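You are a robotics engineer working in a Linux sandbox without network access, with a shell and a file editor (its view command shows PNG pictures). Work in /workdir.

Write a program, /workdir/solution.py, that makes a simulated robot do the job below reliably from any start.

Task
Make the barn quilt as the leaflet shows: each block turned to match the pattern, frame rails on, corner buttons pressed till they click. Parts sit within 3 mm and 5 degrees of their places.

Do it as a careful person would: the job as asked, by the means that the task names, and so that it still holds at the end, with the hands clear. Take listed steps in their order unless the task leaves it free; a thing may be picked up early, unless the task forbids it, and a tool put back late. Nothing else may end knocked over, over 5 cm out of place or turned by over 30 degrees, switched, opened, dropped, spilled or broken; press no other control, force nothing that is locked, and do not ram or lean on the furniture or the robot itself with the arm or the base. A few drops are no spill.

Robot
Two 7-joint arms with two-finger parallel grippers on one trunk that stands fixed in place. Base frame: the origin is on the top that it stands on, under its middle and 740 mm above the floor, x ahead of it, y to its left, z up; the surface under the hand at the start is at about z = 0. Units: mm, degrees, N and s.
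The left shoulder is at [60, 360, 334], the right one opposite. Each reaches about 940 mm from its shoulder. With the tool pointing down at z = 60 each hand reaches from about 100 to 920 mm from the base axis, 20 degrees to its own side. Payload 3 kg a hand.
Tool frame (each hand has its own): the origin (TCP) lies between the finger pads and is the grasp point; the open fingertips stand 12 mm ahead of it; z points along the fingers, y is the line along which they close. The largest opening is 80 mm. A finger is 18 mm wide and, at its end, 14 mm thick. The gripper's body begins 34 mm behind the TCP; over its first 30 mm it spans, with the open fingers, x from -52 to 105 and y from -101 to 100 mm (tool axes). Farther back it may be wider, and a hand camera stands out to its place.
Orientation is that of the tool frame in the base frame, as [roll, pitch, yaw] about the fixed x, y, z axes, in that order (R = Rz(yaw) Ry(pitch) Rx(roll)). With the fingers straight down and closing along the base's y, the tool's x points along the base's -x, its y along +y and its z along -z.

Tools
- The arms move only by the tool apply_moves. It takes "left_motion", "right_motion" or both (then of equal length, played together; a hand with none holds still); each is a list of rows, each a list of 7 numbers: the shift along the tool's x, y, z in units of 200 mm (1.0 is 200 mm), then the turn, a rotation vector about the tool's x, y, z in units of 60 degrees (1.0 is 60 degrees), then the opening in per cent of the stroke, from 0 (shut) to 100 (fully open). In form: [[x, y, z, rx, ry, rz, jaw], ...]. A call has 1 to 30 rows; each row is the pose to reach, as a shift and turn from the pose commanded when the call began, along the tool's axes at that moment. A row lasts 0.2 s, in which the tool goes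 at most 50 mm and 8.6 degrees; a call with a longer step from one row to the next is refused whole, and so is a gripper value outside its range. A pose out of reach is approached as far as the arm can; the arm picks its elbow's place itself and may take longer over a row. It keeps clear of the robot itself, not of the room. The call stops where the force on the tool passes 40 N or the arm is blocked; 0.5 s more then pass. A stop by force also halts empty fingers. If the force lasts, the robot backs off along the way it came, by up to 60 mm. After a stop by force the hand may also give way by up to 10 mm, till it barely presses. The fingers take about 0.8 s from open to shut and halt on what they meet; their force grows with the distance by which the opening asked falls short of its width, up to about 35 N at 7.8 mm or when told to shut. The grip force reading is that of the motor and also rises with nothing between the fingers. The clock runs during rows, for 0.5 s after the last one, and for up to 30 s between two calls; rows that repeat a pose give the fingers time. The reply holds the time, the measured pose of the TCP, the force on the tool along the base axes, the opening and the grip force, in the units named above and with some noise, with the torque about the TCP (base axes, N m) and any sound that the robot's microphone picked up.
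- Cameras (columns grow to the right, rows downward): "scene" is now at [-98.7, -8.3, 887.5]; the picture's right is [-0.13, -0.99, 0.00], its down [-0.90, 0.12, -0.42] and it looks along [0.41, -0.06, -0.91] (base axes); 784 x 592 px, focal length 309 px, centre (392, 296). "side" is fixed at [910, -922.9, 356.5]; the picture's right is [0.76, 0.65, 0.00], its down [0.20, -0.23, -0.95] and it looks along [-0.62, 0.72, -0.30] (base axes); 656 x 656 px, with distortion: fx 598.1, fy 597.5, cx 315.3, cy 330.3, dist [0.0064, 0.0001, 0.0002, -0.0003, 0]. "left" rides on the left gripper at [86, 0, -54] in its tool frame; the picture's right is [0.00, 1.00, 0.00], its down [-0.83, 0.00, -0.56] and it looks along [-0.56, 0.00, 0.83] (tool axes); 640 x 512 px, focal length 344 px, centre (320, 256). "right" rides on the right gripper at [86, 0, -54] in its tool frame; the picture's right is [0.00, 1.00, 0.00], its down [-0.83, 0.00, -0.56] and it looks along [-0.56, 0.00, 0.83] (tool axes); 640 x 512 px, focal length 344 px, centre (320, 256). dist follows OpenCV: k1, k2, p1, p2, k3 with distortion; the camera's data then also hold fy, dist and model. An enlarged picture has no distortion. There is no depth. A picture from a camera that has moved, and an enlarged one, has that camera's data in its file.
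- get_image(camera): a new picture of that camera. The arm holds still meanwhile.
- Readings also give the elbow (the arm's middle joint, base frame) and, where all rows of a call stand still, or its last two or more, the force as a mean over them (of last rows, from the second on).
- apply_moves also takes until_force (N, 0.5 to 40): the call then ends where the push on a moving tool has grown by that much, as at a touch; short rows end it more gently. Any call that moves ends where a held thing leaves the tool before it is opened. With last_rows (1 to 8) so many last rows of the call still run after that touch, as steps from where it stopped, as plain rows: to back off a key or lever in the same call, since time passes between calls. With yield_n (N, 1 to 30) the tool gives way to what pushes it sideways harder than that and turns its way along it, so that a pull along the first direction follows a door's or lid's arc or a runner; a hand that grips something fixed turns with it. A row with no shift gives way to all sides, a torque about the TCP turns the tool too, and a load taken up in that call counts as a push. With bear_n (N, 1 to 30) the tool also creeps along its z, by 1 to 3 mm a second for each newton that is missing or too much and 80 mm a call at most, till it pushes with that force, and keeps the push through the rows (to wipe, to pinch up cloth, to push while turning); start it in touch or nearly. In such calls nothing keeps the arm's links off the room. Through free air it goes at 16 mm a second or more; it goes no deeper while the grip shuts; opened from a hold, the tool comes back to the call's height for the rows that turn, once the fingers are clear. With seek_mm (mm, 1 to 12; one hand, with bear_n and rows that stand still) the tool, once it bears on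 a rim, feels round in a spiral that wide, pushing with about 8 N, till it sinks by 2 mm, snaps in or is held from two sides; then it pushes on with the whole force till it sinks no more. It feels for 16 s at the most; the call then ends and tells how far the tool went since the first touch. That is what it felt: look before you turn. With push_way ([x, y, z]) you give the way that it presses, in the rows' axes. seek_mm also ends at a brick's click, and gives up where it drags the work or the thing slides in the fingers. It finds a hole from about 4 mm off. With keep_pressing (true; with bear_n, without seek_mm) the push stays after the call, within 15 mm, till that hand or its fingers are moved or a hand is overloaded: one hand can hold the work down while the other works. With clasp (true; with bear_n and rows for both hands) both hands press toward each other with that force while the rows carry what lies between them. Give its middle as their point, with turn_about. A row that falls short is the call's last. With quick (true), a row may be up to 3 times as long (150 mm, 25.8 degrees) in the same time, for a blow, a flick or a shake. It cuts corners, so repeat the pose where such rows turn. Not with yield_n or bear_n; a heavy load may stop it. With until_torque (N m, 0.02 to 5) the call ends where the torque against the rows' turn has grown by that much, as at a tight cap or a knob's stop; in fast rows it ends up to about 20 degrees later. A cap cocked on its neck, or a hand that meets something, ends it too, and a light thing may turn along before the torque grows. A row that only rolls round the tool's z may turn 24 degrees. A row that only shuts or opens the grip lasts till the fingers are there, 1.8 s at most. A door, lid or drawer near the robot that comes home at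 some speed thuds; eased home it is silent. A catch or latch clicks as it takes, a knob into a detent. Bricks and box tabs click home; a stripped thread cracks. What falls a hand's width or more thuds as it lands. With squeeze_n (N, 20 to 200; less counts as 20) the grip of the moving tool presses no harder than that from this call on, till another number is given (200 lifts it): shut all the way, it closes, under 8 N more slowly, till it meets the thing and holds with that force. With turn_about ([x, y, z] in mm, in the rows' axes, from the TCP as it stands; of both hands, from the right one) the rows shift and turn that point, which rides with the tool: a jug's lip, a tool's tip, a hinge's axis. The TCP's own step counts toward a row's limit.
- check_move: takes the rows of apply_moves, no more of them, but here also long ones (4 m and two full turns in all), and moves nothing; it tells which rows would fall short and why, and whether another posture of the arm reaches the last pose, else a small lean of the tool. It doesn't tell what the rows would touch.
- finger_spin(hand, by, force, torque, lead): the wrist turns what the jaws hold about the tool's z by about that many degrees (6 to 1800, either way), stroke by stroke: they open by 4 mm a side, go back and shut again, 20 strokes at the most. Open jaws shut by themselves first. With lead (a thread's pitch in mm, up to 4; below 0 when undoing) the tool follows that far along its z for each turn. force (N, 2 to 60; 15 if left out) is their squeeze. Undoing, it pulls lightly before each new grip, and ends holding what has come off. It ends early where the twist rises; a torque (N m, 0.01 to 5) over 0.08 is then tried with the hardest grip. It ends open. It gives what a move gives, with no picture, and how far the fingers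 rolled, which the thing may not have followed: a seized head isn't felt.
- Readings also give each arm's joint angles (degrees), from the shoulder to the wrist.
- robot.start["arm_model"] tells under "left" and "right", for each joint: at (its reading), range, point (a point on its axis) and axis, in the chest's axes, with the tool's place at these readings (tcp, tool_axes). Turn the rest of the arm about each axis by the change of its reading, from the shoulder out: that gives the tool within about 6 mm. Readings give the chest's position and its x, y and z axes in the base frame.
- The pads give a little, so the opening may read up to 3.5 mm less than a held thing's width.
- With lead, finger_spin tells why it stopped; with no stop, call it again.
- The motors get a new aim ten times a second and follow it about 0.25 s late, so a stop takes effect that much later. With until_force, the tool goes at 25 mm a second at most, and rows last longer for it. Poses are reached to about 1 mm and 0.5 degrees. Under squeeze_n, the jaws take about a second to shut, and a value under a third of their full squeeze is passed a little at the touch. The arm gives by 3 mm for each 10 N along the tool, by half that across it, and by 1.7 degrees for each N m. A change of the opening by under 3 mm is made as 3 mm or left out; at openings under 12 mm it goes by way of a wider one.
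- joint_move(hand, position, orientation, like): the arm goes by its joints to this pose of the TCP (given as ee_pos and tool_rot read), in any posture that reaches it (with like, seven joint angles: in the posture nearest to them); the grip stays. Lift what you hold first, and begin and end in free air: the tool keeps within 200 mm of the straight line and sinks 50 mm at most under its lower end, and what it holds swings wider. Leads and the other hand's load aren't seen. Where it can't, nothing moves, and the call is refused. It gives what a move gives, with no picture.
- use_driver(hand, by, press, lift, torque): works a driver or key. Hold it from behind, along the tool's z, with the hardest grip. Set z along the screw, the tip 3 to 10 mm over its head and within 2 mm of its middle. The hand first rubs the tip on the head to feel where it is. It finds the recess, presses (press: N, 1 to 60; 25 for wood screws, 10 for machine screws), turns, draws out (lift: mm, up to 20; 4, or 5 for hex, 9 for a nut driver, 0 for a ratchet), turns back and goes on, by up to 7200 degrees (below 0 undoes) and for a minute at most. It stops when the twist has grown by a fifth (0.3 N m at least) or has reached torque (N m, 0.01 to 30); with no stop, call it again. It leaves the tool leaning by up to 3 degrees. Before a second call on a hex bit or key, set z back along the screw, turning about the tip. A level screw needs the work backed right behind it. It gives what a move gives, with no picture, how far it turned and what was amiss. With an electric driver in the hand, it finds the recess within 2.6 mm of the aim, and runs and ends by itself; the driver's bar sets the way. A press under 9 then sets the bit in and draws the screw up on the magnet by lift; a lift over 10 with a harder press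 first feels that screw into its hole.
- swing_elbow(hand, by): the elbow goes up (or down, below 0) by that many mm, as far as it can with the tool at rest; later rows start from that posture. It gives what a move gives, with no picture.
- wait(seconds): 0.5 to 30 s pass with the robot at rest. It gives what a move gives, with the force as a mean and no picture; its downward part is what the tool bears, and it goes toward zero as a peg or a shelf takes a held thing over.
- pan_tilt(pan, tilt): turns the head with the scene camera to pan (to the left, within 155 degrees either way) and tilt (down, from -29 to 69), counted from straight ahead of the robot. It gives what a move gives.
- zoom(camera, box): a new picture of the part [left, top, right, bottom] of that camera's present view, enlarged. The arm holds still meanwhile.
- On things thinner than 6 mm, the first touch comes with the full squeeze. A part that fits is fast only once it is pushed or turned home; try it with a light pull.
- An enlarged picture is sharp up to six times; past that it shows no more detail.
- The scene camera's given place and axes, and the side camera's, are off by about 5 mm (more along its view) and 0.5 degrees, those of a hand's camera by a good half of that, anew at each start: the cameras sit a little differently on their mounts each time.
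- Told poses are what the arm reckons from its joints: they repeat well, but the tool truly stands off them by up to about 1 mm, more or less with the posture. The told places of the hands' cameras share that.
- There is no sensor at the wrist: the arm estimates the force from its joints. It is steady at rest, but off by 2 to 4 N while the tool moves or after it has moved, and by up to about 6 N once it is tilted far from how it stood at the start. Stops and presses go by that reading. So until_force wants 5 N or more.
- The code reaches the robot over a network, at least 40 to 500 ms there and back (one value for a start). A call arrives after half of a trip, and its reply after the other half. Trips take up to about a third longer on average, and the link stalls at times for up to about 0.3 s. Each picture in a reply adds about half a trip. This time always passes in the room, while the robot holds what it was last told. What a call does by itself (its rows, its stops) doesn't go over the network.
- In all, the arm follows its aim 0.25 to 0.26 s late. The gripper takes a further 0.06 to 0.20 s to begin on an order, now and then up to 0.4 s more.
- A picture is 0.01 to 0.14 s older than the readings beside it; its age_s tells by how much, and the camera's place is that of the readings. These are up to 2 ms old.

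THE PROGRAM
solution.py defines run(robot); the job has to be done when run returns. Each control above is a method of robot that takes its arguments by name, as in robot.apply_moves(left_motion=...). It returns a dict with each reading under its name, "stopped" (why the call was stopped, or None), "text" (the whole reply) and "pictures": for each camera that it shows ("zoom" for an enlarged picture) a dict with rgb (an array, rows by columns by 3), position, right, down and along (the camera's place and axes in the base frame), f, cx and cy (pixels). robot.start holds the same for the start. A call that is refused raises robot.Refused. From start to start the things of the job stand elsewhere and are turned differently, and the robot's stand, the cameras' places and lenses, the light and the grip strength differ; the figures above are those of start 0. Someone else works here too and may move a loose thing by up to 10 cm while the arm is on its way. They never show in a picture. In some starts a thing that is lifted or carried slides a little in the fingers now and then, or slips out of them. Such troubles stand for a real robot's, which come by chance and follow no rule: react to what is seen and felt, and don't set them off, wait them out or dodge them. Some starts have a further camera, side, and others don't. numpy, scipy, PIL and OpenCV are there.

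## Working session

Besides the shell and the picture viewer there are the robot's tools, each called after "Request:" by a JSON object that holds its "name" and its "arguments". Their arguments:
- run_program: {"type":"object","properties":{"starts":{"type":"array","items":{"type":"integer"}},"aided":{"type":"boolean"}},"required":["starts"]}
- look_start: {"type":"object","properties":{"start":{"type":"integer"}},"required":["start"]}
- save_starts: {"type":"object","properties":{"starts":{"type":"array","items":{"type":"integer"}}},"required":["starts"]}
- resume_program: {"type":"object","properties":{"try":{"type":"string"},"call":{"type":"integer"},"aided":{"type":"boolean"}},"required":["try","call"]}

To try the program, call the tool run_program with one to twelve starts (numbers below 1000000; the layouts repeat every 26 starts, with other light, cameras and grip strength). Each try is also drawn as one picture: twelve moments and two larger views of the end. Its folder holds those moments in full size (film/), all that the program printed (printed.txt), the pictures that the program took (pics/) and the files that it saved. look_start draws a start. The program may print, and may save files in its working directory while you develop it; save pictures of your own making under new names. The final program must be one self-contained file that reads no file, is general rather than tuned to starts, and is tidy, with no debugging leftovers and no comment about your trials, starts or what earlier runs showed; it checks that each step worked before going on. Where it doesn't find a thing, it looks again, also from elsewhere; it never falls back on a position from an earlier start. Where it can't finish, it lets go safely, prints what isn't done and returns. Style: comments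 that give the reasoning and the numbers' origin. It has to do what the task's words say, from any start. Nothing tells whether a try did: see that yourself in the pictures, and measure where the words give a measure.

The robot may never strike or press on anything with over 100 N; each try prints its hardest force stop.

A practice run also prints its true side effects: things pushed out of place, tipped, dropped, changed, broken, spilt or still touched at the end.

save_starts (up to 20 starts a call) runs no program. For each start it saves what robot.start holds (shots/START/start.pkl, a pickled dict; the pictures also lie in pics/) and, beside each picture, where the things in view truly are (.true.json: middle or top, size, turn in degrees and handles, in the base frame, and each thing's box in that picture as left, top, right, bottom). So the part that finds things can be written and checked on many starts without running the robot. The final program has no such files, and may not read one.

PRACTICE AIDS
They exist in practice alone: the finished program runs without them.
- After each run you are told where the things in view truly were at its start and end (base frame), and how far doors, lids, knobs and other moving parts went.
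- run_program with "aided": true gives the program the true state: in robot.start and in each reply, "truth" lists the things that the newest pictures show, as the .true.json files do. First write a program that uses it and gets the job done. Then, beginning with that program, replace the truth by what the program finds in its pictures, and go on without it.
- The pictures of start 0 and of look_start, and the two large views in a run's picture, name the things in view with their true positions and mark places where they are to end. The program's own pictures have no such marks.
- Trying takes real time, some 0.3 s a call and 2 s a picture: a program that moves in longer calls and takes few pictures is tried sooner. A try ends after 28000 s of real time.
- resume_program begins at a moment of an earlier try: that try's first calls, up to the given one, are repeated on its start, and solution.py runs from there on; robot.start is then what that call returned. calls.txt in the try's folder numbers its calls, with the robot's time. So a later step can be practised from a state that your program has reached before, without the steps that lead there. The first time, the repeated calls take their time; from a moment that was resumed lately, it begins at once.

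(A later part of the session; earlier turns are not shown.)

```bash
cd /workdir; cat > /tmp/t2.py <<'E'
exec(open('/workdir/dev/real.py').read())
np.set_printoptions(precision=0)
rows=pickle.load(open('/tmp/jm.pkl','rb'));out=[]
for r in rows:
    h={'l':'left','r':'right'}[r[2]];q,p=r[4],r[5];Q=p+np.linspace(0,1,21)[:,None]*(q-p);F=link_frames(h,Q);P=F[:,8,:3,3];B=ball_centres(F)
    room=room_of(int(r[0].split('start')[1])%26)
    wall=(room.half[0]-(B-room.table[:3,3])@room.table[:3,0]-BALL_RADIUS)
    out.append((r,int(wall.min()),int(BALL_LINK[np.unravel_index(wall.argmin(),wall.shape)[1]]),int((room.clearance(B)-BALL_RADIUS)[:,MOVING].min()),*np.int32(P[-1]),*np.int32(r[7]),int(np.hypot(*(P[-1,:2]-SHOULDERS[h])))))
print('wall link room tool elbow radius')
seen=set()
for o in sorted(out,key=lambda o:o[1]):
    r=o[0];key=tuple(np.int32(r[4]/10))
    if r[2]=='l' and o[1]<75 and key not in seen: seen.add(key);print(r[0][-7:],*r[1:4],np.int32(r[4]).tolist(),*o[1:])
for o in sorted(out,key=lambda o:o[-1]):
    r=o[0];key=tuple(np.int32(r[4]/8))
    if r[2]=='r' and r[4][2]>70 and key not in seen: seen.add(key);print(r[0][-7:],*r[1:4],np.int32(r[4]).tolist(),*o[3:])
E
python /tmp/t2.py | cut -c1-190 | sed 's/, / /g'
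```

```text
wall link room tool elbow radius
start34 468 l 4 [45 -52 1 -70 -1 59 -54] -27 8 -57 85 392 886 -81 217 591 40
start26 477 l 391 [54 -62 -16 -91 -11 50 -147] -15 8 -45 192 278 743 -60 146 549 156
start26 478 l 4 [31 -56 -2 -100 0 50 -119] -15 8 -45 154 400 712 -122 244 579 103
_start9 284 l 11 [-5 46 -68 -121 66 125 -24] -8 3 -38 256 -172 132 301 258 529 567
start26 479 l 1 [6 -38 -21 -132 -5 96 -135] -4 8 -34 404 244 465 -72 314 628 363
start34 4 l 1 [-39 -6 1 -92 0 86 -79] 5 5 -24 462 41 558 97 331 657 512
_start0 4 l 2 [-29 -8 0 -75 0 77 -79] 13 5 -16 475 128 700 88 344 658 475
_start9 291 l 4 [9 30 -72 -97 60 93 33] 14 3 -15 538 -51 368 251 310 593 631
_start9 282 l 4 [-19 43 -48 -111 45 130 -68] 15 3 -14 313 -182 87 282 214 523 598
_start9 280 l 2 [-37 29 -47 -113 62 115 69] 16 3 -13 232 -213 180 186 187 580 598
_start9 287 l 10 [-7 39 -46 -114 51 152 -102] 16 3 -13 445 -160 132 296 270 540 647
_start9 289 l 9 [-21 40 -52 -115 57 140 -110] 16 3 -13 250 -227 123 263 209 540 617
start26 489 l 6 [-11 -38 -6 -127 -13 96 90] 20 8 -9 391 202 523 -71 377 632 367
start27 9 l 1 [87 -63 -2 -133 0 69 -2] 20 6 -9 77 531 548 52 112 546 172
start26 490 l 219 [5 -62 -5 -93 -13 50 89] 21 8 -8 99 274 753 -178 328 554 94
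start27 10 l 13 [106 -36 -1 -129 0 92 -1] 21 8 -8 -30 699 494 96 241 636 351
start34 679 l 3 [125 -10 0 -125 0 115 0] 21 8 -8 -225 767 365 44 381 659 497
start34 466 l 2 [107 -34 2 -109 0 82 -46] 22 8 -7 -71 687 630 90 252 640 352
start34 678 l 7 [89 -38 9 -110 9 82 57] 22 8 -7 -49 683 635 46 229 632 342
start26 437 l 329 [31 -61 -11 -99 0 50 20] 23 8 -6 147 328 722 -134 220 555 93
start34 467 l 365 [96 -59 0 -93 0 50 -92] 23 8 -6 53 418 756 86 132 566 58
start31 8 l 8 [105 -37 0 -115 0 82 -15] 24 8 -5 -25 683 596 95 236 634 334
start29 4 l 2 [12 5 -2 -103 0 109 -53] 28 8 -1 643 460 380 172 380 639 592
start26 396 l 1 [-32 0 -3 -89 -5 98 -85] 29 5 0 520 -4 537 128 308 649 587
_start9 5 l 3 [-18 -33 0 -84 1 50 -88] 31 5 1 270 290 744 -43 393 642 221
start34 674 l 9 [-72 -44 18 -130 19 91 72] 31 3 1 324 134 514 35 523 615 348
start26 480 l 1 [-19 -21 -40 -164 -11 144 -152] 32 8 2 265 94 167 -11 328 651 335
start34 7 l 1 [46 -56 0 -107 0 56 -42] 33 8 3 154 458 688 -90 203 577 136
_start9 9 l 4 [125 -10 0 -125 0 115 -90] 34 8 4 -225 767 365 44 381 659 497
_start9 238 l 2 [111 -33 1 -114 0 82 -91] 34 8 4 -85 682 585 97 259 642 353
start26 492 l 15 [48 -56 -2 -107 2 56 27] 34 8 4 154 456 682 -82 194 576 135
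_start9 239 l -1 [104 -57 -1 -102 0 50 -92] 35 8 5 46 458 702 116 146 574 99
_start9 240 l 2 [107 -45 0 -108 0 66 -91] 35 8 5 -15 584 661 110 200 614 236
start26 493 l 21 [96 -56 0 -114 0 57 17] 35 8 5 41 509 642 85 142 576 150
_start9 4 l 2 [-29 -8 -1 -86 1 78 -88] 36 5 6 473 114 612 88 340 658 480
start34 671 l 2 [-100 -31 33 -171 25 133 124] 36 3 6 142 99 167 123 454 639 273
start34 6 l 1 [2 -47 0 -107 0 63 -61] 37 8 7 276 364 667 -115 353 609 216
_start0 5 l 3 [-24 -38 0 -66 0 50 -81] 38 5 8 184 301 848 -59 415 633 137
start34 498 l 7 [42 -48 1 -99 1 51 -29] 38 8 8 163 476 702 -76 239 605 155
start34 499 l 3 [98 -46 1 -98 0 52 -25] 39 8 9 23 525 705 82 189 611 169
start34 662 l 3 [109 -34 0 -104 -2 82 -10] 40 8 10 -55 691 672 96 253 640 350
start26 436 l 1 [3 -26 -26 -122 -12 97 48] 41 8 11 433 142 467 -11 318 650 432
start26 440 l 10 [97 -41 0 -93 12 52 -49] 42 8 12 -7 544 722 80 213 625 196
start33 4 l 3 [22 3 -2 -107 0 110 -51] 42 8 12 601 557 378 153 394 644 576
start34 663 l 217 [99 -59 -3 -83 -4 50 -19] 42 8 12 101 383 802 102 133 565 47
_start9 242 l 1 [42 -52 0 -99 0 50 -98] 43 8 13 155 442 710 -86 225 593 126
start27 8 l 8 [45 -55 -15 -117 8 56 -47] 43 8 13 206 431 619 -74 192 579 163
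_start9 243 l 8 [-19 -46 0 -96 0 50 -106] 44 8 14 207 312 717 -103 418 610 154
_start4 4 l 1 [25 1 -3 -109 0 111 -80] 46 8 16 586 570 377 144 394 647 566
start26 439 l 3 [46 -44 -1 -94 15 47 -48] 48 6 18 131 503 723 -51 241 617 160
start26 475 l 5 [107 -38 2 -104 0 82 -35] 48 8 18 -60 664 689 97 231 632 327
start26 494 l 12 [108 -33 0 -119 0 86 6] 49 8 19 -60 700 542 92 259 643 361
start29 5 l 2 [56 -2 -1 -114 0 112 -26] 49 8 19 374 806 375 101 418 652 545
start27 5 l 3 [25 -32 -40 -97 14 67 -75] 50 8 20 389 242 647 -21 262 635 349
start34 475 l 2 [-34 -1 -2 -76 -6 100 -92] 51 5 21 517 -10 682 116 316 652 588
start34 497 l 1 [-14 -50 1 -101 3 50 -33] 51 8 21 201 346 699 -124 408 598 142
_start9 292 l 2 [17 -5 -67 -85 42 71 -22] 52 3 22 464 74 627 83 287 651 494
start26 476 l 370 [95 -67 1 -84 -1 50 -70] 53 8 23 60 320 796 82 100 531 39
start27 4 l 0 [14 -1 -48 -91 19 84 -87] 53 8 23 532 117 529 119 311 651 531
start26 395 l 2 [-9 -33 -2 -86 -3 74 -70] 54 8 24 354 271 782 -45 373 642 307
start34 675 l 3 [-45 -57 3 -88 13 50 20] 54 3 24 150 377 777 -91 519 574 91
_start9 295 l 6 [135 -53 -20 -65 47 50 -16] 55 6 25 94 311 911 228 235 584 59
_start9 296 l 10 [129 -31 -10 -95 24 82 -53] 56 6 26 -165 640 744 132 295 645 359
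_start9 6 l 1 [43 -51 0 -94 0 50 -88] 57 8 27 148 440 736 -82 225 595 119
_start9 244 l 1 [-38 -11 -1 -105 -2 99 -154] 58 5 28 449 23 514 74 346 660 514
start31 6 l 1 [36 -49 -1 -95 0 50 -57] 61 8 31 170 432 730 -90 246 600 132
_start9 7 l 10 [103 -68 0 -105 0 50 -88] 64 8 34 53 390 702 121 102 525 31
start26 397 l 2 [-55 34 -5 -93 -6 123 -101] 64 5 34 374 -231 160 193 150 546 669
start34 8 l 17 [90 -65 0 -106 0 50 -23] 64 8 34 56 414 694 60 106 539 54
start26 6 l 4 [29 -50 0 -93 0 50 -34] 65 8 35 168 418 743 -106 266 599 122
_start9 285 l 1 [-19 14 -44 -136 44 150 -147] 66 3 36 282 -118 159 166 259 625 527
start34 676 l 7 [5 -61 11 -92 16 50 68] 66 8 36 68 498 750 -180 354 555 139
start26 410 l 3 [-23 -18 -8 -165 -17 143 78] 67 8 3 338 181 167 35 357 659 331
start26 413 l 0 [-46 -17 -5 -164 -4 141 96] 67 8 5 262 101 167 41 367 659 328
start28 4 l 3 [24 -8 -1 -102 0 94 -44] 69 8 39 529 565 504 93 373 658 512
start34 664 l 1 [-4 -41 -13 -115 -8 74 -64] 69 8 39 323 215 590 -90 351 623 300
start43 4 l 1 [-2 -10 0 -92 0 81 -54] 70 8 40 539 342 590 83 358 659 479
_start9 294 l 3 [79 -46 -41 -69 36 49 -48] 71 8 28 235 349 854 80 165 595 175
start26 389 l 6 [110 -33 4 -118 0 85 -9] 74 8 44 -93 686 549 89 260 643 360
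start26 390 l -1 [100 -56 3 -111 0 55 -17] 74 8 44 17 494 656 96 145 577 141
start26 391 l 1 [106 -44 2 -114 0 70 -12] 74 8 44 -30 602 616 102 202 617 259
start31 7 l 16 [89 -65 -1 -106 0 50 -27] 74 8 41 69 414 694 59 106 539 55
start27 166 r 6 [-16 16 80 -170 -26 118 79] 54 105 -247 76 179 -310 633 121
start27 169 r 5 [-23 22 82 -170 -30 119 83] 79 97 -235 74 214 -337 621 130
start27 168 r -1 [-30 30 84 -170 -36 119 88] 66 94 -217 76 245 -374 602 146
start27 165 r 8 [12 -14 72 -170 -2 117 58] 14 136 -232 109 -12 -295 645 149
start27 173 r 1 [-48 42 100 -170 -39 109 94] 76 104 -201 116 254 -458 577 164
start34 935 r 7 [-128 -14 120 -159 -154 207 15] 151 230 -359 95 190 -310 629 170
start27 212 r -1 [-47 42 95 -170 -51 110 -53] 58 133 -203 97 260 -458 572 173
start27 175 r -1 [-47 44 94 -170 -43 114 96] 62 105 -185 104 266 -461 566 180
start27 181 r -1 [-26 41 92 -170 -45 118 98] 26 51 -176 93 283 -379 571 184
start26 177 r -1 [-44 58 85 -170 -57 110 105] 9 96 -176 92 310 -493 495 187
start27 213 r -1 [-50 45 96 -169 -49 110 -43] 59 136 -186 106 263 -476 561 190
start27 182 r -1 [-32 43 95 -170 -43 118 97] 26 54 -166 104 284 -404 566 193
start27 167 r -1 [-45 45 89 -170 -47 120 99] 48 106 -170 92 277 -465 553 194
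start27 183 r 4 [-34 45 96 -170 -42 118 97] 26 56 -161 111 284 -416 564 198
start27 200 r -1 [-47 47 88 -171 -54 121 -77] 37 111 -167 88 280 -476 544 198
start27 214 r -1 [-51 47 97 -169 -48 111 -38] 64 138 -177 111 264 -485 555 198
start27 190 r 4 [-31 44 96 -170 -42 119 97] 24 46 -159 109 287 -404 564 200
start26 185 r -1 [-46 53 91 -169 -52 112 103] 50 113 -163 104 295 -485 522 203
start27 208 r -1 [-49 48 93 -169 -50 116 -55] 45 127 -167 101 273 -485 546 203
start27 188 r -1 [-23 46 93 -170 -43 120 97] 23 17 -160 106 299 -374 555 204
start27 203 r -1 [-45 43 87 -168 -51 119 -33] 62 137 -170 85 273 -460 559 204
start27 206 r 6 [-53 48 98 -168 -47 112 -34] 73 141 -168 118 261 -493 553 207
start27 217 r -1 [-55 47 96 -168 -48 113 -40] 72 153 -173 112 255 -498 555 208
start27 216 r -1 [-57 45 96 -169 -49 115 -46] 72 164 -178 106 245 -501 562 209
start27 187 r -1 [-37 48 97 -170 -42 119 97] 22 55 -149 118 292 -433 551 210
start27 211 r -1 [-53 50 96 -168 -47 112 -40] 66 135 -163 118 267 -504 540 210
start27 215 r -1 [-63 41 95 -169 -51 119 -59] 72 186 -191 96 225 -505 575 210
start27 201 r 1 [-44 40 86 -165 -48 117 9] 85 163 -173 84 265 -444 573 213
start27 210 r -1 [-54 52 95 -169 -47 114 -47] 61 130 -157 119 270 -513 531 214
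start26 183 r 7 [-47 50 96 -167 -48 112 101] 52 126 -150 117 282 -478 542 219
start27 235 r -1 [-67 44 88 -167 -53 121 -77] 138 215 -204 85 221 -534 558 220
start27 209 r -1 [-56 56 93 -170 -47 117 -60] 60 119 -145 124 273 -530 513 222
start26 178 r -1 [-35 43 83 -165 -52 122 102] 9 124 -143 77 290 -422 556 225
start27 233 r -1 [-54 45 88 -167 -53 123 -77] 75 175 -161 88 257 -498 554 229
start27 198 r 13 [-41 34 85 -158 -44 112 98] 94 213 -174 93 252 -420 590 240
start27 241 r -1 [-84 40 88 -165 -53 124 -77] 144 282 -262 85 160 -559 572 243
start27 185 r -1 [-44 60 97 -170 -47 119 97] 16 60 -115 147 310 -490 497 244
start27 234 r -1 [-58 44 88 -166 -53 124 -76] 107 208 -163 90 245 -507 559 245
start27 225 r -1 [-43 42 87 -166 -52 129 -75] 34 145 -125 89 273 -447 565 249
start26 179 r 10 [-30 36 82 -163 -49 128 101] 9 142 -121 73 270 -388 581 252
start27 228 r -1 [-45 57 87 -169 -53 126 -75] 38 92 -109 115 306 -493 501 252
start27 242 r -1 [-73 41 88 -165 -53 125 -77] 144 267 -215 89 198 -541 567 252
start27 222 r -1 [-46 40 85 -165 -52 131 -71] 60 173 -128 83 263 -453 571 257
start27 229 r -1 [-43 48 87 -167 -52 129 -75] 38 126 -106 101 289 -464 541 262
start27 239 r -1 [-59 48 88 -164 -53 125 -77] 114 212 -143 99 251 -521 543 264
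start27 226 r 2 [-41 39 87 -164 -51 133 -75] 44 162 -102 92 268 -432 574 277
start26 176 r 10 [-25 30 81 -161 -49 133 101] 14 160 -93 75 251 -362 598 284
start27 223 r 1 [-39 37 87 -162 -50 136 -74] 62 179 -78 97 262 -419 583 305
start27 196 r 15 [-37 26 81 -146 -43 102 99] 102 315 -174 131 228 -385 612 315
start27 220 r 2 [-44 31 82 -160 -49 142 -65] 56 249 -95 89 242 -427 596 325
start31 264 r 8 [-19 -7 71 -162 67 139 77] 94 233 -81 103 72 -281 650 328
start34 422 r 1 [3 -8 73 -162 72 140 78] 32 111 -32 103 34 -282 650 331
start34 289 r 1 [-48 55 84 -148 -67 97 -104] 82 332 -167 99 296 -504 507 333
start34 934 r 17 [-80 -12 82 -157 -98 177 29] 148 440 -317 126 131 -290 644 382
start27 192 r 10 [-26 6 81 -122 -36 84 97] 20 399 -92 309 138 -307 646 432
start34 290 r 6 [-13 31 75 -134 -57 105 -104] 43 331 -22 145 258 -326 591 433
start26 175 r 7 [-9 5 78 -151 -43 156 99] 53 197 59 146 116 -287 647 441
start27 194 r 11 [-33 8 78 -122 -40 84 100] 57 450 -154 307 155 -325 644 441
start27 218 r 1 [-42 15 76 -149 -43 165 -54] 56 418 -44 162 191 -372 632 477
start29 156 r 3 [14 60 71 -130 44 193 111] 40 131 242 122 320 -213 464 606
```

```bash
cd /workdir; bash dev/build.sh; cat > dev/x_jm.py <<'E'

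def _run(robot):
    job = Job(robot); rig = job.rig
    job.map = Map(Room(rig.look("scene")))
    b = [t for t in robot.start['truth'] if t['name'][0] == 'q'][0]['centre']; rng = np.random.default_rng(int(abs(b[0] * b[1])))
    for hand in SHOULDERS:
        rig.move(hand, [shift(z=max(LEAFLET_TOP + 110 - rig.tool(hand)[2, 3], 1)) @ rig.tool(hand)], opening=AJAR)
        job.choose_parking(hand)
    hand = 'right'; m = job.motion(hand); mode = int(b[0]) in (338, 367)
    n = 0
    for trial in range(4000):
        p = rig.posture(hand)
        if mode:
            q = np.array([rng.uniform(-130, 10), rng.uniform(-75, -15), rng.normal(0, 15), rng.uniform(-165, -50), rng.normal(0, 15), 0, rng.uniform(-100, 100)])
            q[5] = max(q[1] - q[3] + rng.normal(0, 10), rng.uniform(45, 70))
        else:
            az = rng.uniform(-110, 30); g = tool_pose((*(SHOULDERS[hand] + rng.uniform(150, 420) * turn(2, az)[:2, 0]), rng.uniform(90, 170)), rng.uniform(0, 360), rng.uniform(-20, 50))[None]
            q, ok = reach(hand, first_guess(hand, g, rng.choice([0, 45, -45, 80, -80])), g, 30); q = q[0]
            if not ok[0]: continue
        if (np.abs(q - p) / JOINT_STRIDE).max() > 1:
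            if rng.uniform() < .9: continue
            q = p + (q - p) / (np.abs(q - p) / JOINT_STRIDE).max()
        if not m.passable(p[None], q[None], np.minimum(m.in_free_air(p) - 2, 0))[0]: continue
        T = tool_at(hand, q)
        try: rig.call(robot.joint_move, hand=hand, position=T[:3, 3].tolist(), like=((q - ZEROS[hand]) * SIGNS[hand]).tolist(), orientation=Rotation.from_matrix(T[:3, :3]).as_euler("xyz", degrees=True).tolist())
        except Setback: pass
        n += 1
        if n >= 90: break
E
cat dev/x_jm.py >> solution.py
```

```text
2307 solution.py
```

Request:
{"name": "run_program", "arguments": {"starts": [0,1,5,8], "aided": true}}

```text
start 0: the program ran to its end; ended at 271 s after 102 calls; force stops 0; side effects: none; picture: runs/013_start0/film.png
truly, at the start (base frame, mm): quilt backing board middle [338.0, -248.0, 14.0], turned -35.0 degrees; yellow block middle [171.0, -59.0, 10.0], turned -43.0 degrees; blue striped block middle [154.0, -164.0, 10.0], turned 79.0 degrees; blue striped block middle [98.0, 26.0, 10.0], turned -53.0 degrees; blue striped block middle [227.0, 41.0, 10.0], turned 130.0 degrees; blue striped block middle [35.0, -182.0, 10.0], turned -131.0 degrees; red triangle block middle [186.0, 136.0, 10.0], turned 135.0 degrees; red triangle block middle [92.0, -100.0, 10.0], turned -58.0 degrees; red triangle block middle [253.0, -95.0, 10.0], turned -133.0 degrees; red triangle block middle [311.0, -40.0, 10.0], turned 36.0 degrees; green frame rail middle [456.0, -373.0, 10.0], turned 47.0 degrees; green frame rail middle [481.0, -415.0, 10.0], turned 48.0 degrees; green frame rail middle [520.0, -467.0, 10.0], turned 39.0 degrees; green frame rail middle [585.0, -511.0, 10.0], turned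 67.0 degrees; white corner button middle [525.0, -229.0, 16.0], turned -39.0 degrees; white corner button middle [577.0, -311.0, 16.0], turned -40.0 degrees
truly, at the end (base frame, mm): quilt backing board middle [338.0, -248.0, 14.0], turned -35.0 degrees; yellow block middle [171.0, -59.0, 10.0], turned -43.0 degrees; blue striped block middle [154.0, -164.0, 10.0], turned 79.0 degrees; blue striped block middle [98.0, 26.0, 10.0], turned -53.0 degrees; blue striped block middle [227.0, 41.0, 10.0], turned 130.0 degrees; blue striped block middle [35.0, -182.0, 10.0], turned -131.0 degrees; red triangle block middle [186.0, 136.0, 10.0], turned 135.0 degrees; red triangle block middle [92.0, -100.0, 10.0], turned -58.0 degrees; red triangle block middle [253.0, -95.0, 10.0], turned -133.0 degrees; red triangle block middle [311.0, -40.0, 10.0], turned 36.0 degrees; green frame rail middle [456.0, -373.0, 10.0], turned 47.0 degrees; green frame rail middle [481.0, -415.0, 10.0], turned 48.0 degrees; green frame rail middle [520.0, -467.0, 10.0], turned 39.0 degrees; green frame rail middle [585.0, -511.0, 10.0], turned 67.0 degrees; white corner button middle [525.0, -229.0, 16.0], turned -39.0 degrees; white corner button middle [577.0, -311.0, 16.0], turned -40.0 degrees
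real 833 cpu 3

start 1: the program ran to its end; ended at 276 s after 104 calls; force stops 0; side effects: none; picture: runs/013_start1/film.png
truly, at the start (base frame, mm): quilt backing board middle [367.0, -204.0, 14.0], turned -39.0 degrees; yellow block middle [158.0, -43.0, 10.0], turned -42.0 degrees; blue striped block middle [147.0, -183.0, 10.0], turned 83.0 degrees; blue striped block middle [119.0, 42.0, 10.0], turned -47.0 degrees; blue striped block middle [211.0, 21.0, 10.0], turned 131.0 degrees; blue striped block middle [30.0, -187.0, 10.0], turned -134.0 degrees; red triangle block middle [168.0, 98.0, 10.0], turned 141.0 degrees; red triangle block middle [79.0, -96.0, 10.0], turned -63.0 degrees; red triangle block middle [212.0, -132.0, 10.0], turned -147.0 degrees; red triangle block middle [260.0, -49.0, 10.0], turned 28.0 degrees; green frame rail middle [379.0, -422.0, 10.0], turned 62.0 degrees; green frame rail middle [487.0, -407.0, 10.0], turned 46.0 degrees; green frame rail middle [489.0, -470.0, 10.0], turned 50.0 degrees; green frame rail middle [556.0, -545.0, 10.0], turned 35.0 degrees; white corner button middle [491.0, -285.0, 16.0], turned -34.0 degrees; white corner button middle [600.0, -252.0, 16.0], turned -36.0 degrees
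truly, at the end (base frame, mm): quilt backing board middle [367.0, -204.0, 14.0], turned -39.0 degrees; yellow block middle [158.0, -43.0, 10.0], turned -42.0 degrees; blue striped block middle [147.0, -183.0, 10.0], turned 83.0 degrees; blue striped block middle [119.0, 42.0, 10.0], turned -47.0 degrees; blue striped block middle [211.0, 21.0, 10.0], turned 131.0 degrees; blue striped block middle [30.0, -187.0, 10.0], turned -134.0 degrees; red triangle block middle [168.0, 98.0, 10.0], turned 141.0 degrees; red triangle block middle [79.0, -96.0, 10.0], turned -63.0 degrees; red triangle block middle [212.0, -132.0, 10.0], turned -147.0 degrees; red triangle block middle [260.0, -49.0, 10.0], turned 28.0 degrees; green frame rail middle [379.0, -422.0, 10.0], turned 62.0 degrees; green frame rail middle [487.0, -407.0, 10.0], turned 46.0 degrees; green frame rail middle [489.0, -470.0, 10.0], turned 50.0 degrees; green frame rail middle [556.0, -545.0, 10.0], turned 35.0 degrees; white corner button middle [491.0, -285.0, 16.0], turned -34.0 degrees; white corner button middle [600.0, -252.0, 16.0], turned -36.0 degrees
real 847 cpu 3

start 5: the program ran to its end; ended at 366 s after 104 calls; force stops 0; side effects: none; picture: runs/013_start5/film.png
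truly, at the start (base frame, mm): quilt backing board middle [301.0, -247.0, 14.0], turned -46.0 degrees; yellow block middle [184.0, -35.0, 10.0], turned -40.0 degrees; blue striped block middle [158.0, -174.0, 10.0], turned 53.0 degrees; blue striped block middle [85.0, 42.0, 10.0], turned -62.0 degrees; blue striped block middle [224.0, 26.0, 10.0], turned 124.0 degrees; blue striped block middle [20.0, -159.0, 10.0], turned -109.0 degrees; red triangle block middle [202.0, 144.0, 10.0], turned 168.0 degrees; red triangle block middle [75.0, -65.0, 10.0], turned -28.0 degrees; red triangle block middle [207.0, -123.0, 10.0], turned -131.0 degrees; red triangle block middle [299.0, -28.0, 10.0], turned 41.0 degrees; green frame rail middle [401.0, -391.0, 10.0], turned 68.0 degrees; green frame rail middle [493.0, -412.0, 10.0], turned 49.0 degrees; green frame rail middle [529.0, -448.0, 10.0], turned 42.0 degrees; green frame rail middle [578.0, -524.0, 10.0], turned 52.0 degrees; white corner button middle [454.0, -184.0, 16.0], turned -20.0 degrees; white corner button middle [523.0, -274.0, 16.0], turned -68.0 degrees
truly, at the end (base frame, mm): quilt backing board middle [301.0, -247.0, 14.0], turned -46.0 degrees; yellow block middle [184.0, -35.0, 10.0], turned -40.0 degrees; blue striped block middle [158.0, -174.0, 10.0], turned 53.0 degrees; blue striped block middle [85.0, 42.0, 10.0], turned -62.0 degrees; blue striped block middle [224.0, 26.0, 10.0], turned 124.0 degrees; blue striped block middle [20.0, -159.0, 10.0], turned -109.0 degrees; red triangle block middle [202.0, 144.0, 10.0], turned 168.0 degrees; red triangle block middle [75.0, -65.0, 10.0], turned -28.0 degrees; red triangle block middle [207.0, -123.0, 10.0], turned -131.0 degrees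; red triangle block middle [299.0, -28.0, 10.0], turned 41.0 degrees; green frame rail middle [401.0, -391.0, 10.0], turned 68.0 degrees; green frame rail middle [493.0, -412.0, 10.0], turned 49.0 degrees; green frame rail middle [529.0, -448.0, 10.0], turned 42.0 degrees; green frame rail middle [578.0, -524.0, 10.0], turned 52.0 degrees; white corner button middle [454.0, -184.0, 16.0], turned -20.0 degrees; white corner button middle [523.0, -274.0, 16.0], turned -68.0 degrees
real 1100 cpu 5

start 8: the program ran to its end; ended at 310 s after 104 calls; force stops 0; side effects: none; picture: runs/013_start8/film.png
truly, at the start (base frame, mm): quilt backing board middle [300.0, -243.0, 14.0], turned -43.0 degrees; yellow block middle [170.0, -34.0, 10.0], turned -28.0 degrees; blue striped block middle [148.0, -191.0, 10.0], turned 49.0 degrees; blue striped block middle [106.0, 53.0, 10.0], turned -55.0 degrees; blue striped block middle [232.0, 33.0, 10.0], turned 109.0 degrees; blue striped block middle [-17.0, -106.0, 10.0], turned -162.0 degrees; red triangle block middle [272.0, 149.0, 10.0], turned 149.0 degrees; red triangle block middle [105.0, -82.0, 10.0], turned -23.0 degrees; red triangle block middle [222.0, -103.0, 10.0], turned -122.0 degrees; red triangle block middle [310.0, -14.0, 10.0], turned 24.0 degrees; green frame rail middle [359.0, -431.0, 10.0], turned 61.0 degrees; green frame rail middle [479.0, -415.0, 10.0], turned 38.0 degrees; green frame rail middle [492.0, -494.0, 10.0], turned 40.0 degrees; green frame rail middle [548.0, -547.0, 10.0], turned 39.0 degrees; white corner button middle [578.0, -258.0, 16.0], turned -72.0 degrees; white corner button middle [472.0, -345.0, 16.0], turned -80.0 degrees
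truly, at the end (base frame, mm): quilt backing board middle [300.0, -243.0, 14.0], turned -43.0 degrees; yellow block middle [170.0, -34.0, 10.0], turned -28.0 degrees; blue striped block middle [148.0, -191.0, 10.0], turned 49.0 degrees; blue striped block middle [106.0, 53.0, 10.0], turned -55.0 degrees; blue striped block middle [232.0, 33.0, 10.0], turned 109.0 degrees; blue striped block middle [-17.0, -106.0, 10.0], turned -162.0 degrees; red triangle block middle [272.0, 149.0, 10.0], turned 149.0 degrees; red triangle block middle [105.0, -82.0, 10.0], turned -23.0 degrees; red triangle block middle [222.0, -103.0, 10.0], turned -122.0 degrees; red triangle block middle [310.0, -14.0, 10.0], turned 24.0 degrees; green frame rail middle [359.0, -431.0, 10.0], turned 61.0 degrees; green frame rail middle [479.0, -415.0, 10.0], turned 38.0 degrees; green frame rail middle [492.0, -494.0, 10.0], turned 40.0 degrees; green frame rail middle [548.0, -547.0, 10.0], turned 39.0 degrees; white corner button middle [578.0, -258.0, 16.0], turned -72.0 degrees; white corner button middle [472.0, -345.0, 16.0], turned -80.0 degrees
real 951 cpu 5
```

```bash
cd /workdir; ls; ls src dev runs; wc -l src/*; cat dev/x_jm.py; cat /tmp/t.py /tmp/t2.py 2>/dev/null | head -80
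```

```text
dev
pics
runs
shots
solution.py
src
start0
dev:
_all.py
a.png
b.png
base0.py
batchA.txt
batchB.txt
build.sh
calls.py
cam0.pkl
col.py
col2.py
diag.py
dims.py
f.sh
fake.py
kin0.py
lay.py
leaf.py
load.py
m0.png
m1.png
m2.png
m3.png
mast.py
mkdrop.py
mont.py
par.sh
real.py
rooms.pkl
show.py
sim
sim.py
sph0.py
src_v1
state0.pkl
state3.pkl
stops.py
sub.py
t1.py
t2.py
t3.py
t4.py
t5.py
t6.py
t7.py
t8.py
t9.py
t_b.py
t_board.py
t_c.py
t_cm.py
t_det.py
t_held.py
t_jm.py
t_loose.py
t_room.py
t_route.py
t_route2.py
t_s.py
t_shares.py
t_stray.py
t_survey.py
tab.py
troubles.py
vis0.py
world.py
x_drop.py
x_jm.py
x_seek.py
z_debug.py

runs:
003_start3
004_start3
005_start0
006_start3
007_start3
008_start0
008_start1
008_start10
008_start11
008_start12
008_start2
008_start4
008_start5
008_start6
008_start7
008_start8
008_start9
009_start0
009_start4
010_start0
010_start2
010_start4
010_start9
011_start0
012_start26
012_start27
012_start28
012_start29
012_start31
012_start33
012_start34
012_start43
013_start0
013_start1
013_start5
013_start8

src:
a_base.py
b_kit.py
c_arm.py
d_vision.py
e_room.py
f_plan.py
g_rig.py
h_map.py
i_job.py
   122 src/a_base.py
   202 src/b_kit.py
   148 src/c_arm.py
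   404 src/d_vision.py
   132 src/e_room.py
   352 src/f_plan.py
   131 src/g_rig.py
   157 src/h_map.py
   617 src/i_job.py
  2265 total

def _run(robot):
    job = Job(robot); rig = job.rig
    job.map = Map(Room(rig.look("scene")))
    b = [t for t in robot.start['truth'] if t['name'][0] == 'q'][0]['centre']; rng = np.random.default_rng(int(abs(b[0] * b[1])))
    for hand in SHOULDERS:
        rig.move(hand, [shift(z=max(LEAFLET_TOP + 110 - rig.tool(hand)[2, 3], 1)) @ rig.tool(hand)], opening=AJAR)
        job.choose_parking(hand)
    hand = 'right'; m = job.motion(hand); mode = int(b[0]) in (338, 367)
    n = 0
    for trial in range(4000):
        p = rig.posture(hand)
        if mode:
            q = np.array([rng.uniform(-130, 10), rng.uniform(-75, -15), rng.normal(0, 15), rng.uniform(-165, -50), rng.normal(0, 15), 0, rng.uniform(-100, 100)])
            q[5] = max(q[1] - q[3] + rng.normal(0, 10), rng.uniform(45, 70))
        else:
            az = rng.uniform(-110, 30); g = tool_pose((*(SHOULDERS[hand] + rng.uniform(150, 420) * turn(2, az)[:2, 0]), rng.uniform(90, 170)), rng.uniform(0, 360), rng.uniform(-20, 50))[None]
            q, ok = reach(hand, first_guess(hand, g, rng.choice([0, 45, -45, 80, -80])), g, 30); q = q[0]
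            if not ok[0]: continue
        if (np.abs(q - p) / JOINT_STRIDE).max() > 1:
            if rng.uniform() < .9: continue
            q = p + (q - p) / (np.abs(q - p) / JOINT_STRIDE).max()
        if not m.passable(p[None], q[None], np.minimum(m.in_free_air(p) - 2, 0))[0]: continue
        T = tool_at(hand, q)
        try: rig.call(robot.joint_move, hand=hand, position=T[:3, 3].tolist(), like=((q - ZEROS[hand]) * SIGNS[hand]).tolist(), orientation=Rotation.from_matrix(T[:3, :3]).as_euler("xyz", degrees=True).tolist())
        except Setback: pass
        n += 1
        if n >= 90: break
exec(open('/workdir/dev/real.py').read())
np.set_printoptions(precision=0)
rows=[]
for d in sorted(glob.glob('/workdir/runs/01[02]_*')):
    L=pickle.load(open(d+'/calls.pkl','rb'));prev=L[0][2]
    for k,(n,kw,r) in enumerate(L):
        if n=='joint_move':
            h=kw['hand'];q=np.array(kw['like'])*SIGNS[h]+ZEROS[h]
            if q[6]>-165: rows.append((d[-11:],k,h[0],-1 if isinstance(r,str) else int(apart(h,q,postures(r)[h])),q,postures(prev)[h],None if isinstance(r,str) else postures(r)[h],link_frames(h,q)[4,:3,3],tool_at(h,q)[:3,3]))
        if isinstance(r,dict) and 'left_joint angles' in r and n!='check_move': prev=r
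pickle.dump(rows,open('/tmp/jm.pkl','wb'))
seen=set()
for r in sorted(rows,key=lambda r:r[4][1]):
    key=tuple(np.int32(r[4]/4))
    if r[4][1]<-46 and key not in seen: seen.add(key);print(*r[:5],'elbow',r[7],'got',r[6] if r[3]>20 else '')
exec(open('/workdir/dev/real.py').read())
np.set_printoptions(precision=0)
rows=pickle.load(open('/tmp/jm.pkl','rb'));out=[]
for r in rows:
    h={'l':'left','r':'right'}[r[2]];q,p=r[4],r[5];Q=p+np.linspace(0,1,21)[:,None]*(q-p);F=link_frames(h,Q);P=F[:,8,:3,3];B=ball_centres(F)
    room=room_of(int(r[0].split('start')[1])%26)
    wall=(room.half[0]-(B-room.table[:3,3])@room.table[:3,0]-BALL_RADIUS)
    out.append((r,int(wall.min()),int(BALL_LINK[np.unravel_index(wall.argmin(),wall.shape)[1]]),int((room.clearance(B)-BALL_RADIUS)[:,MOVING].min()),*np.int32(P[-1]),*np.int32(r[7]),int(np.hypot(*(P[-1,:2]-SHOULDERS[h])))))
print('wall link room tool elbow radius')
seen=set()
for o in sorted(out,key=lambda o:o[1]):
    r=o[0];key=tuple(np.int32(r[4]/10))
    if r[2]=='l' and o[1]<75 and key not in seen: seen.add(key);print(r[0][-7:],*r[1:4],np.int32(r[4]).tolist(),*o[1:])
for o in sorted(out,key=lambda o:o[-1]):
    r=o[0];key=tuple(np.int32(r[4]/8))
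    if r[2]=='r' and r[4][2]>70 and key not in seen: seen.add(key);print(r[0][-7:],*r[1:4],np.int32(r[4]).tolist(),*o[3:])
```

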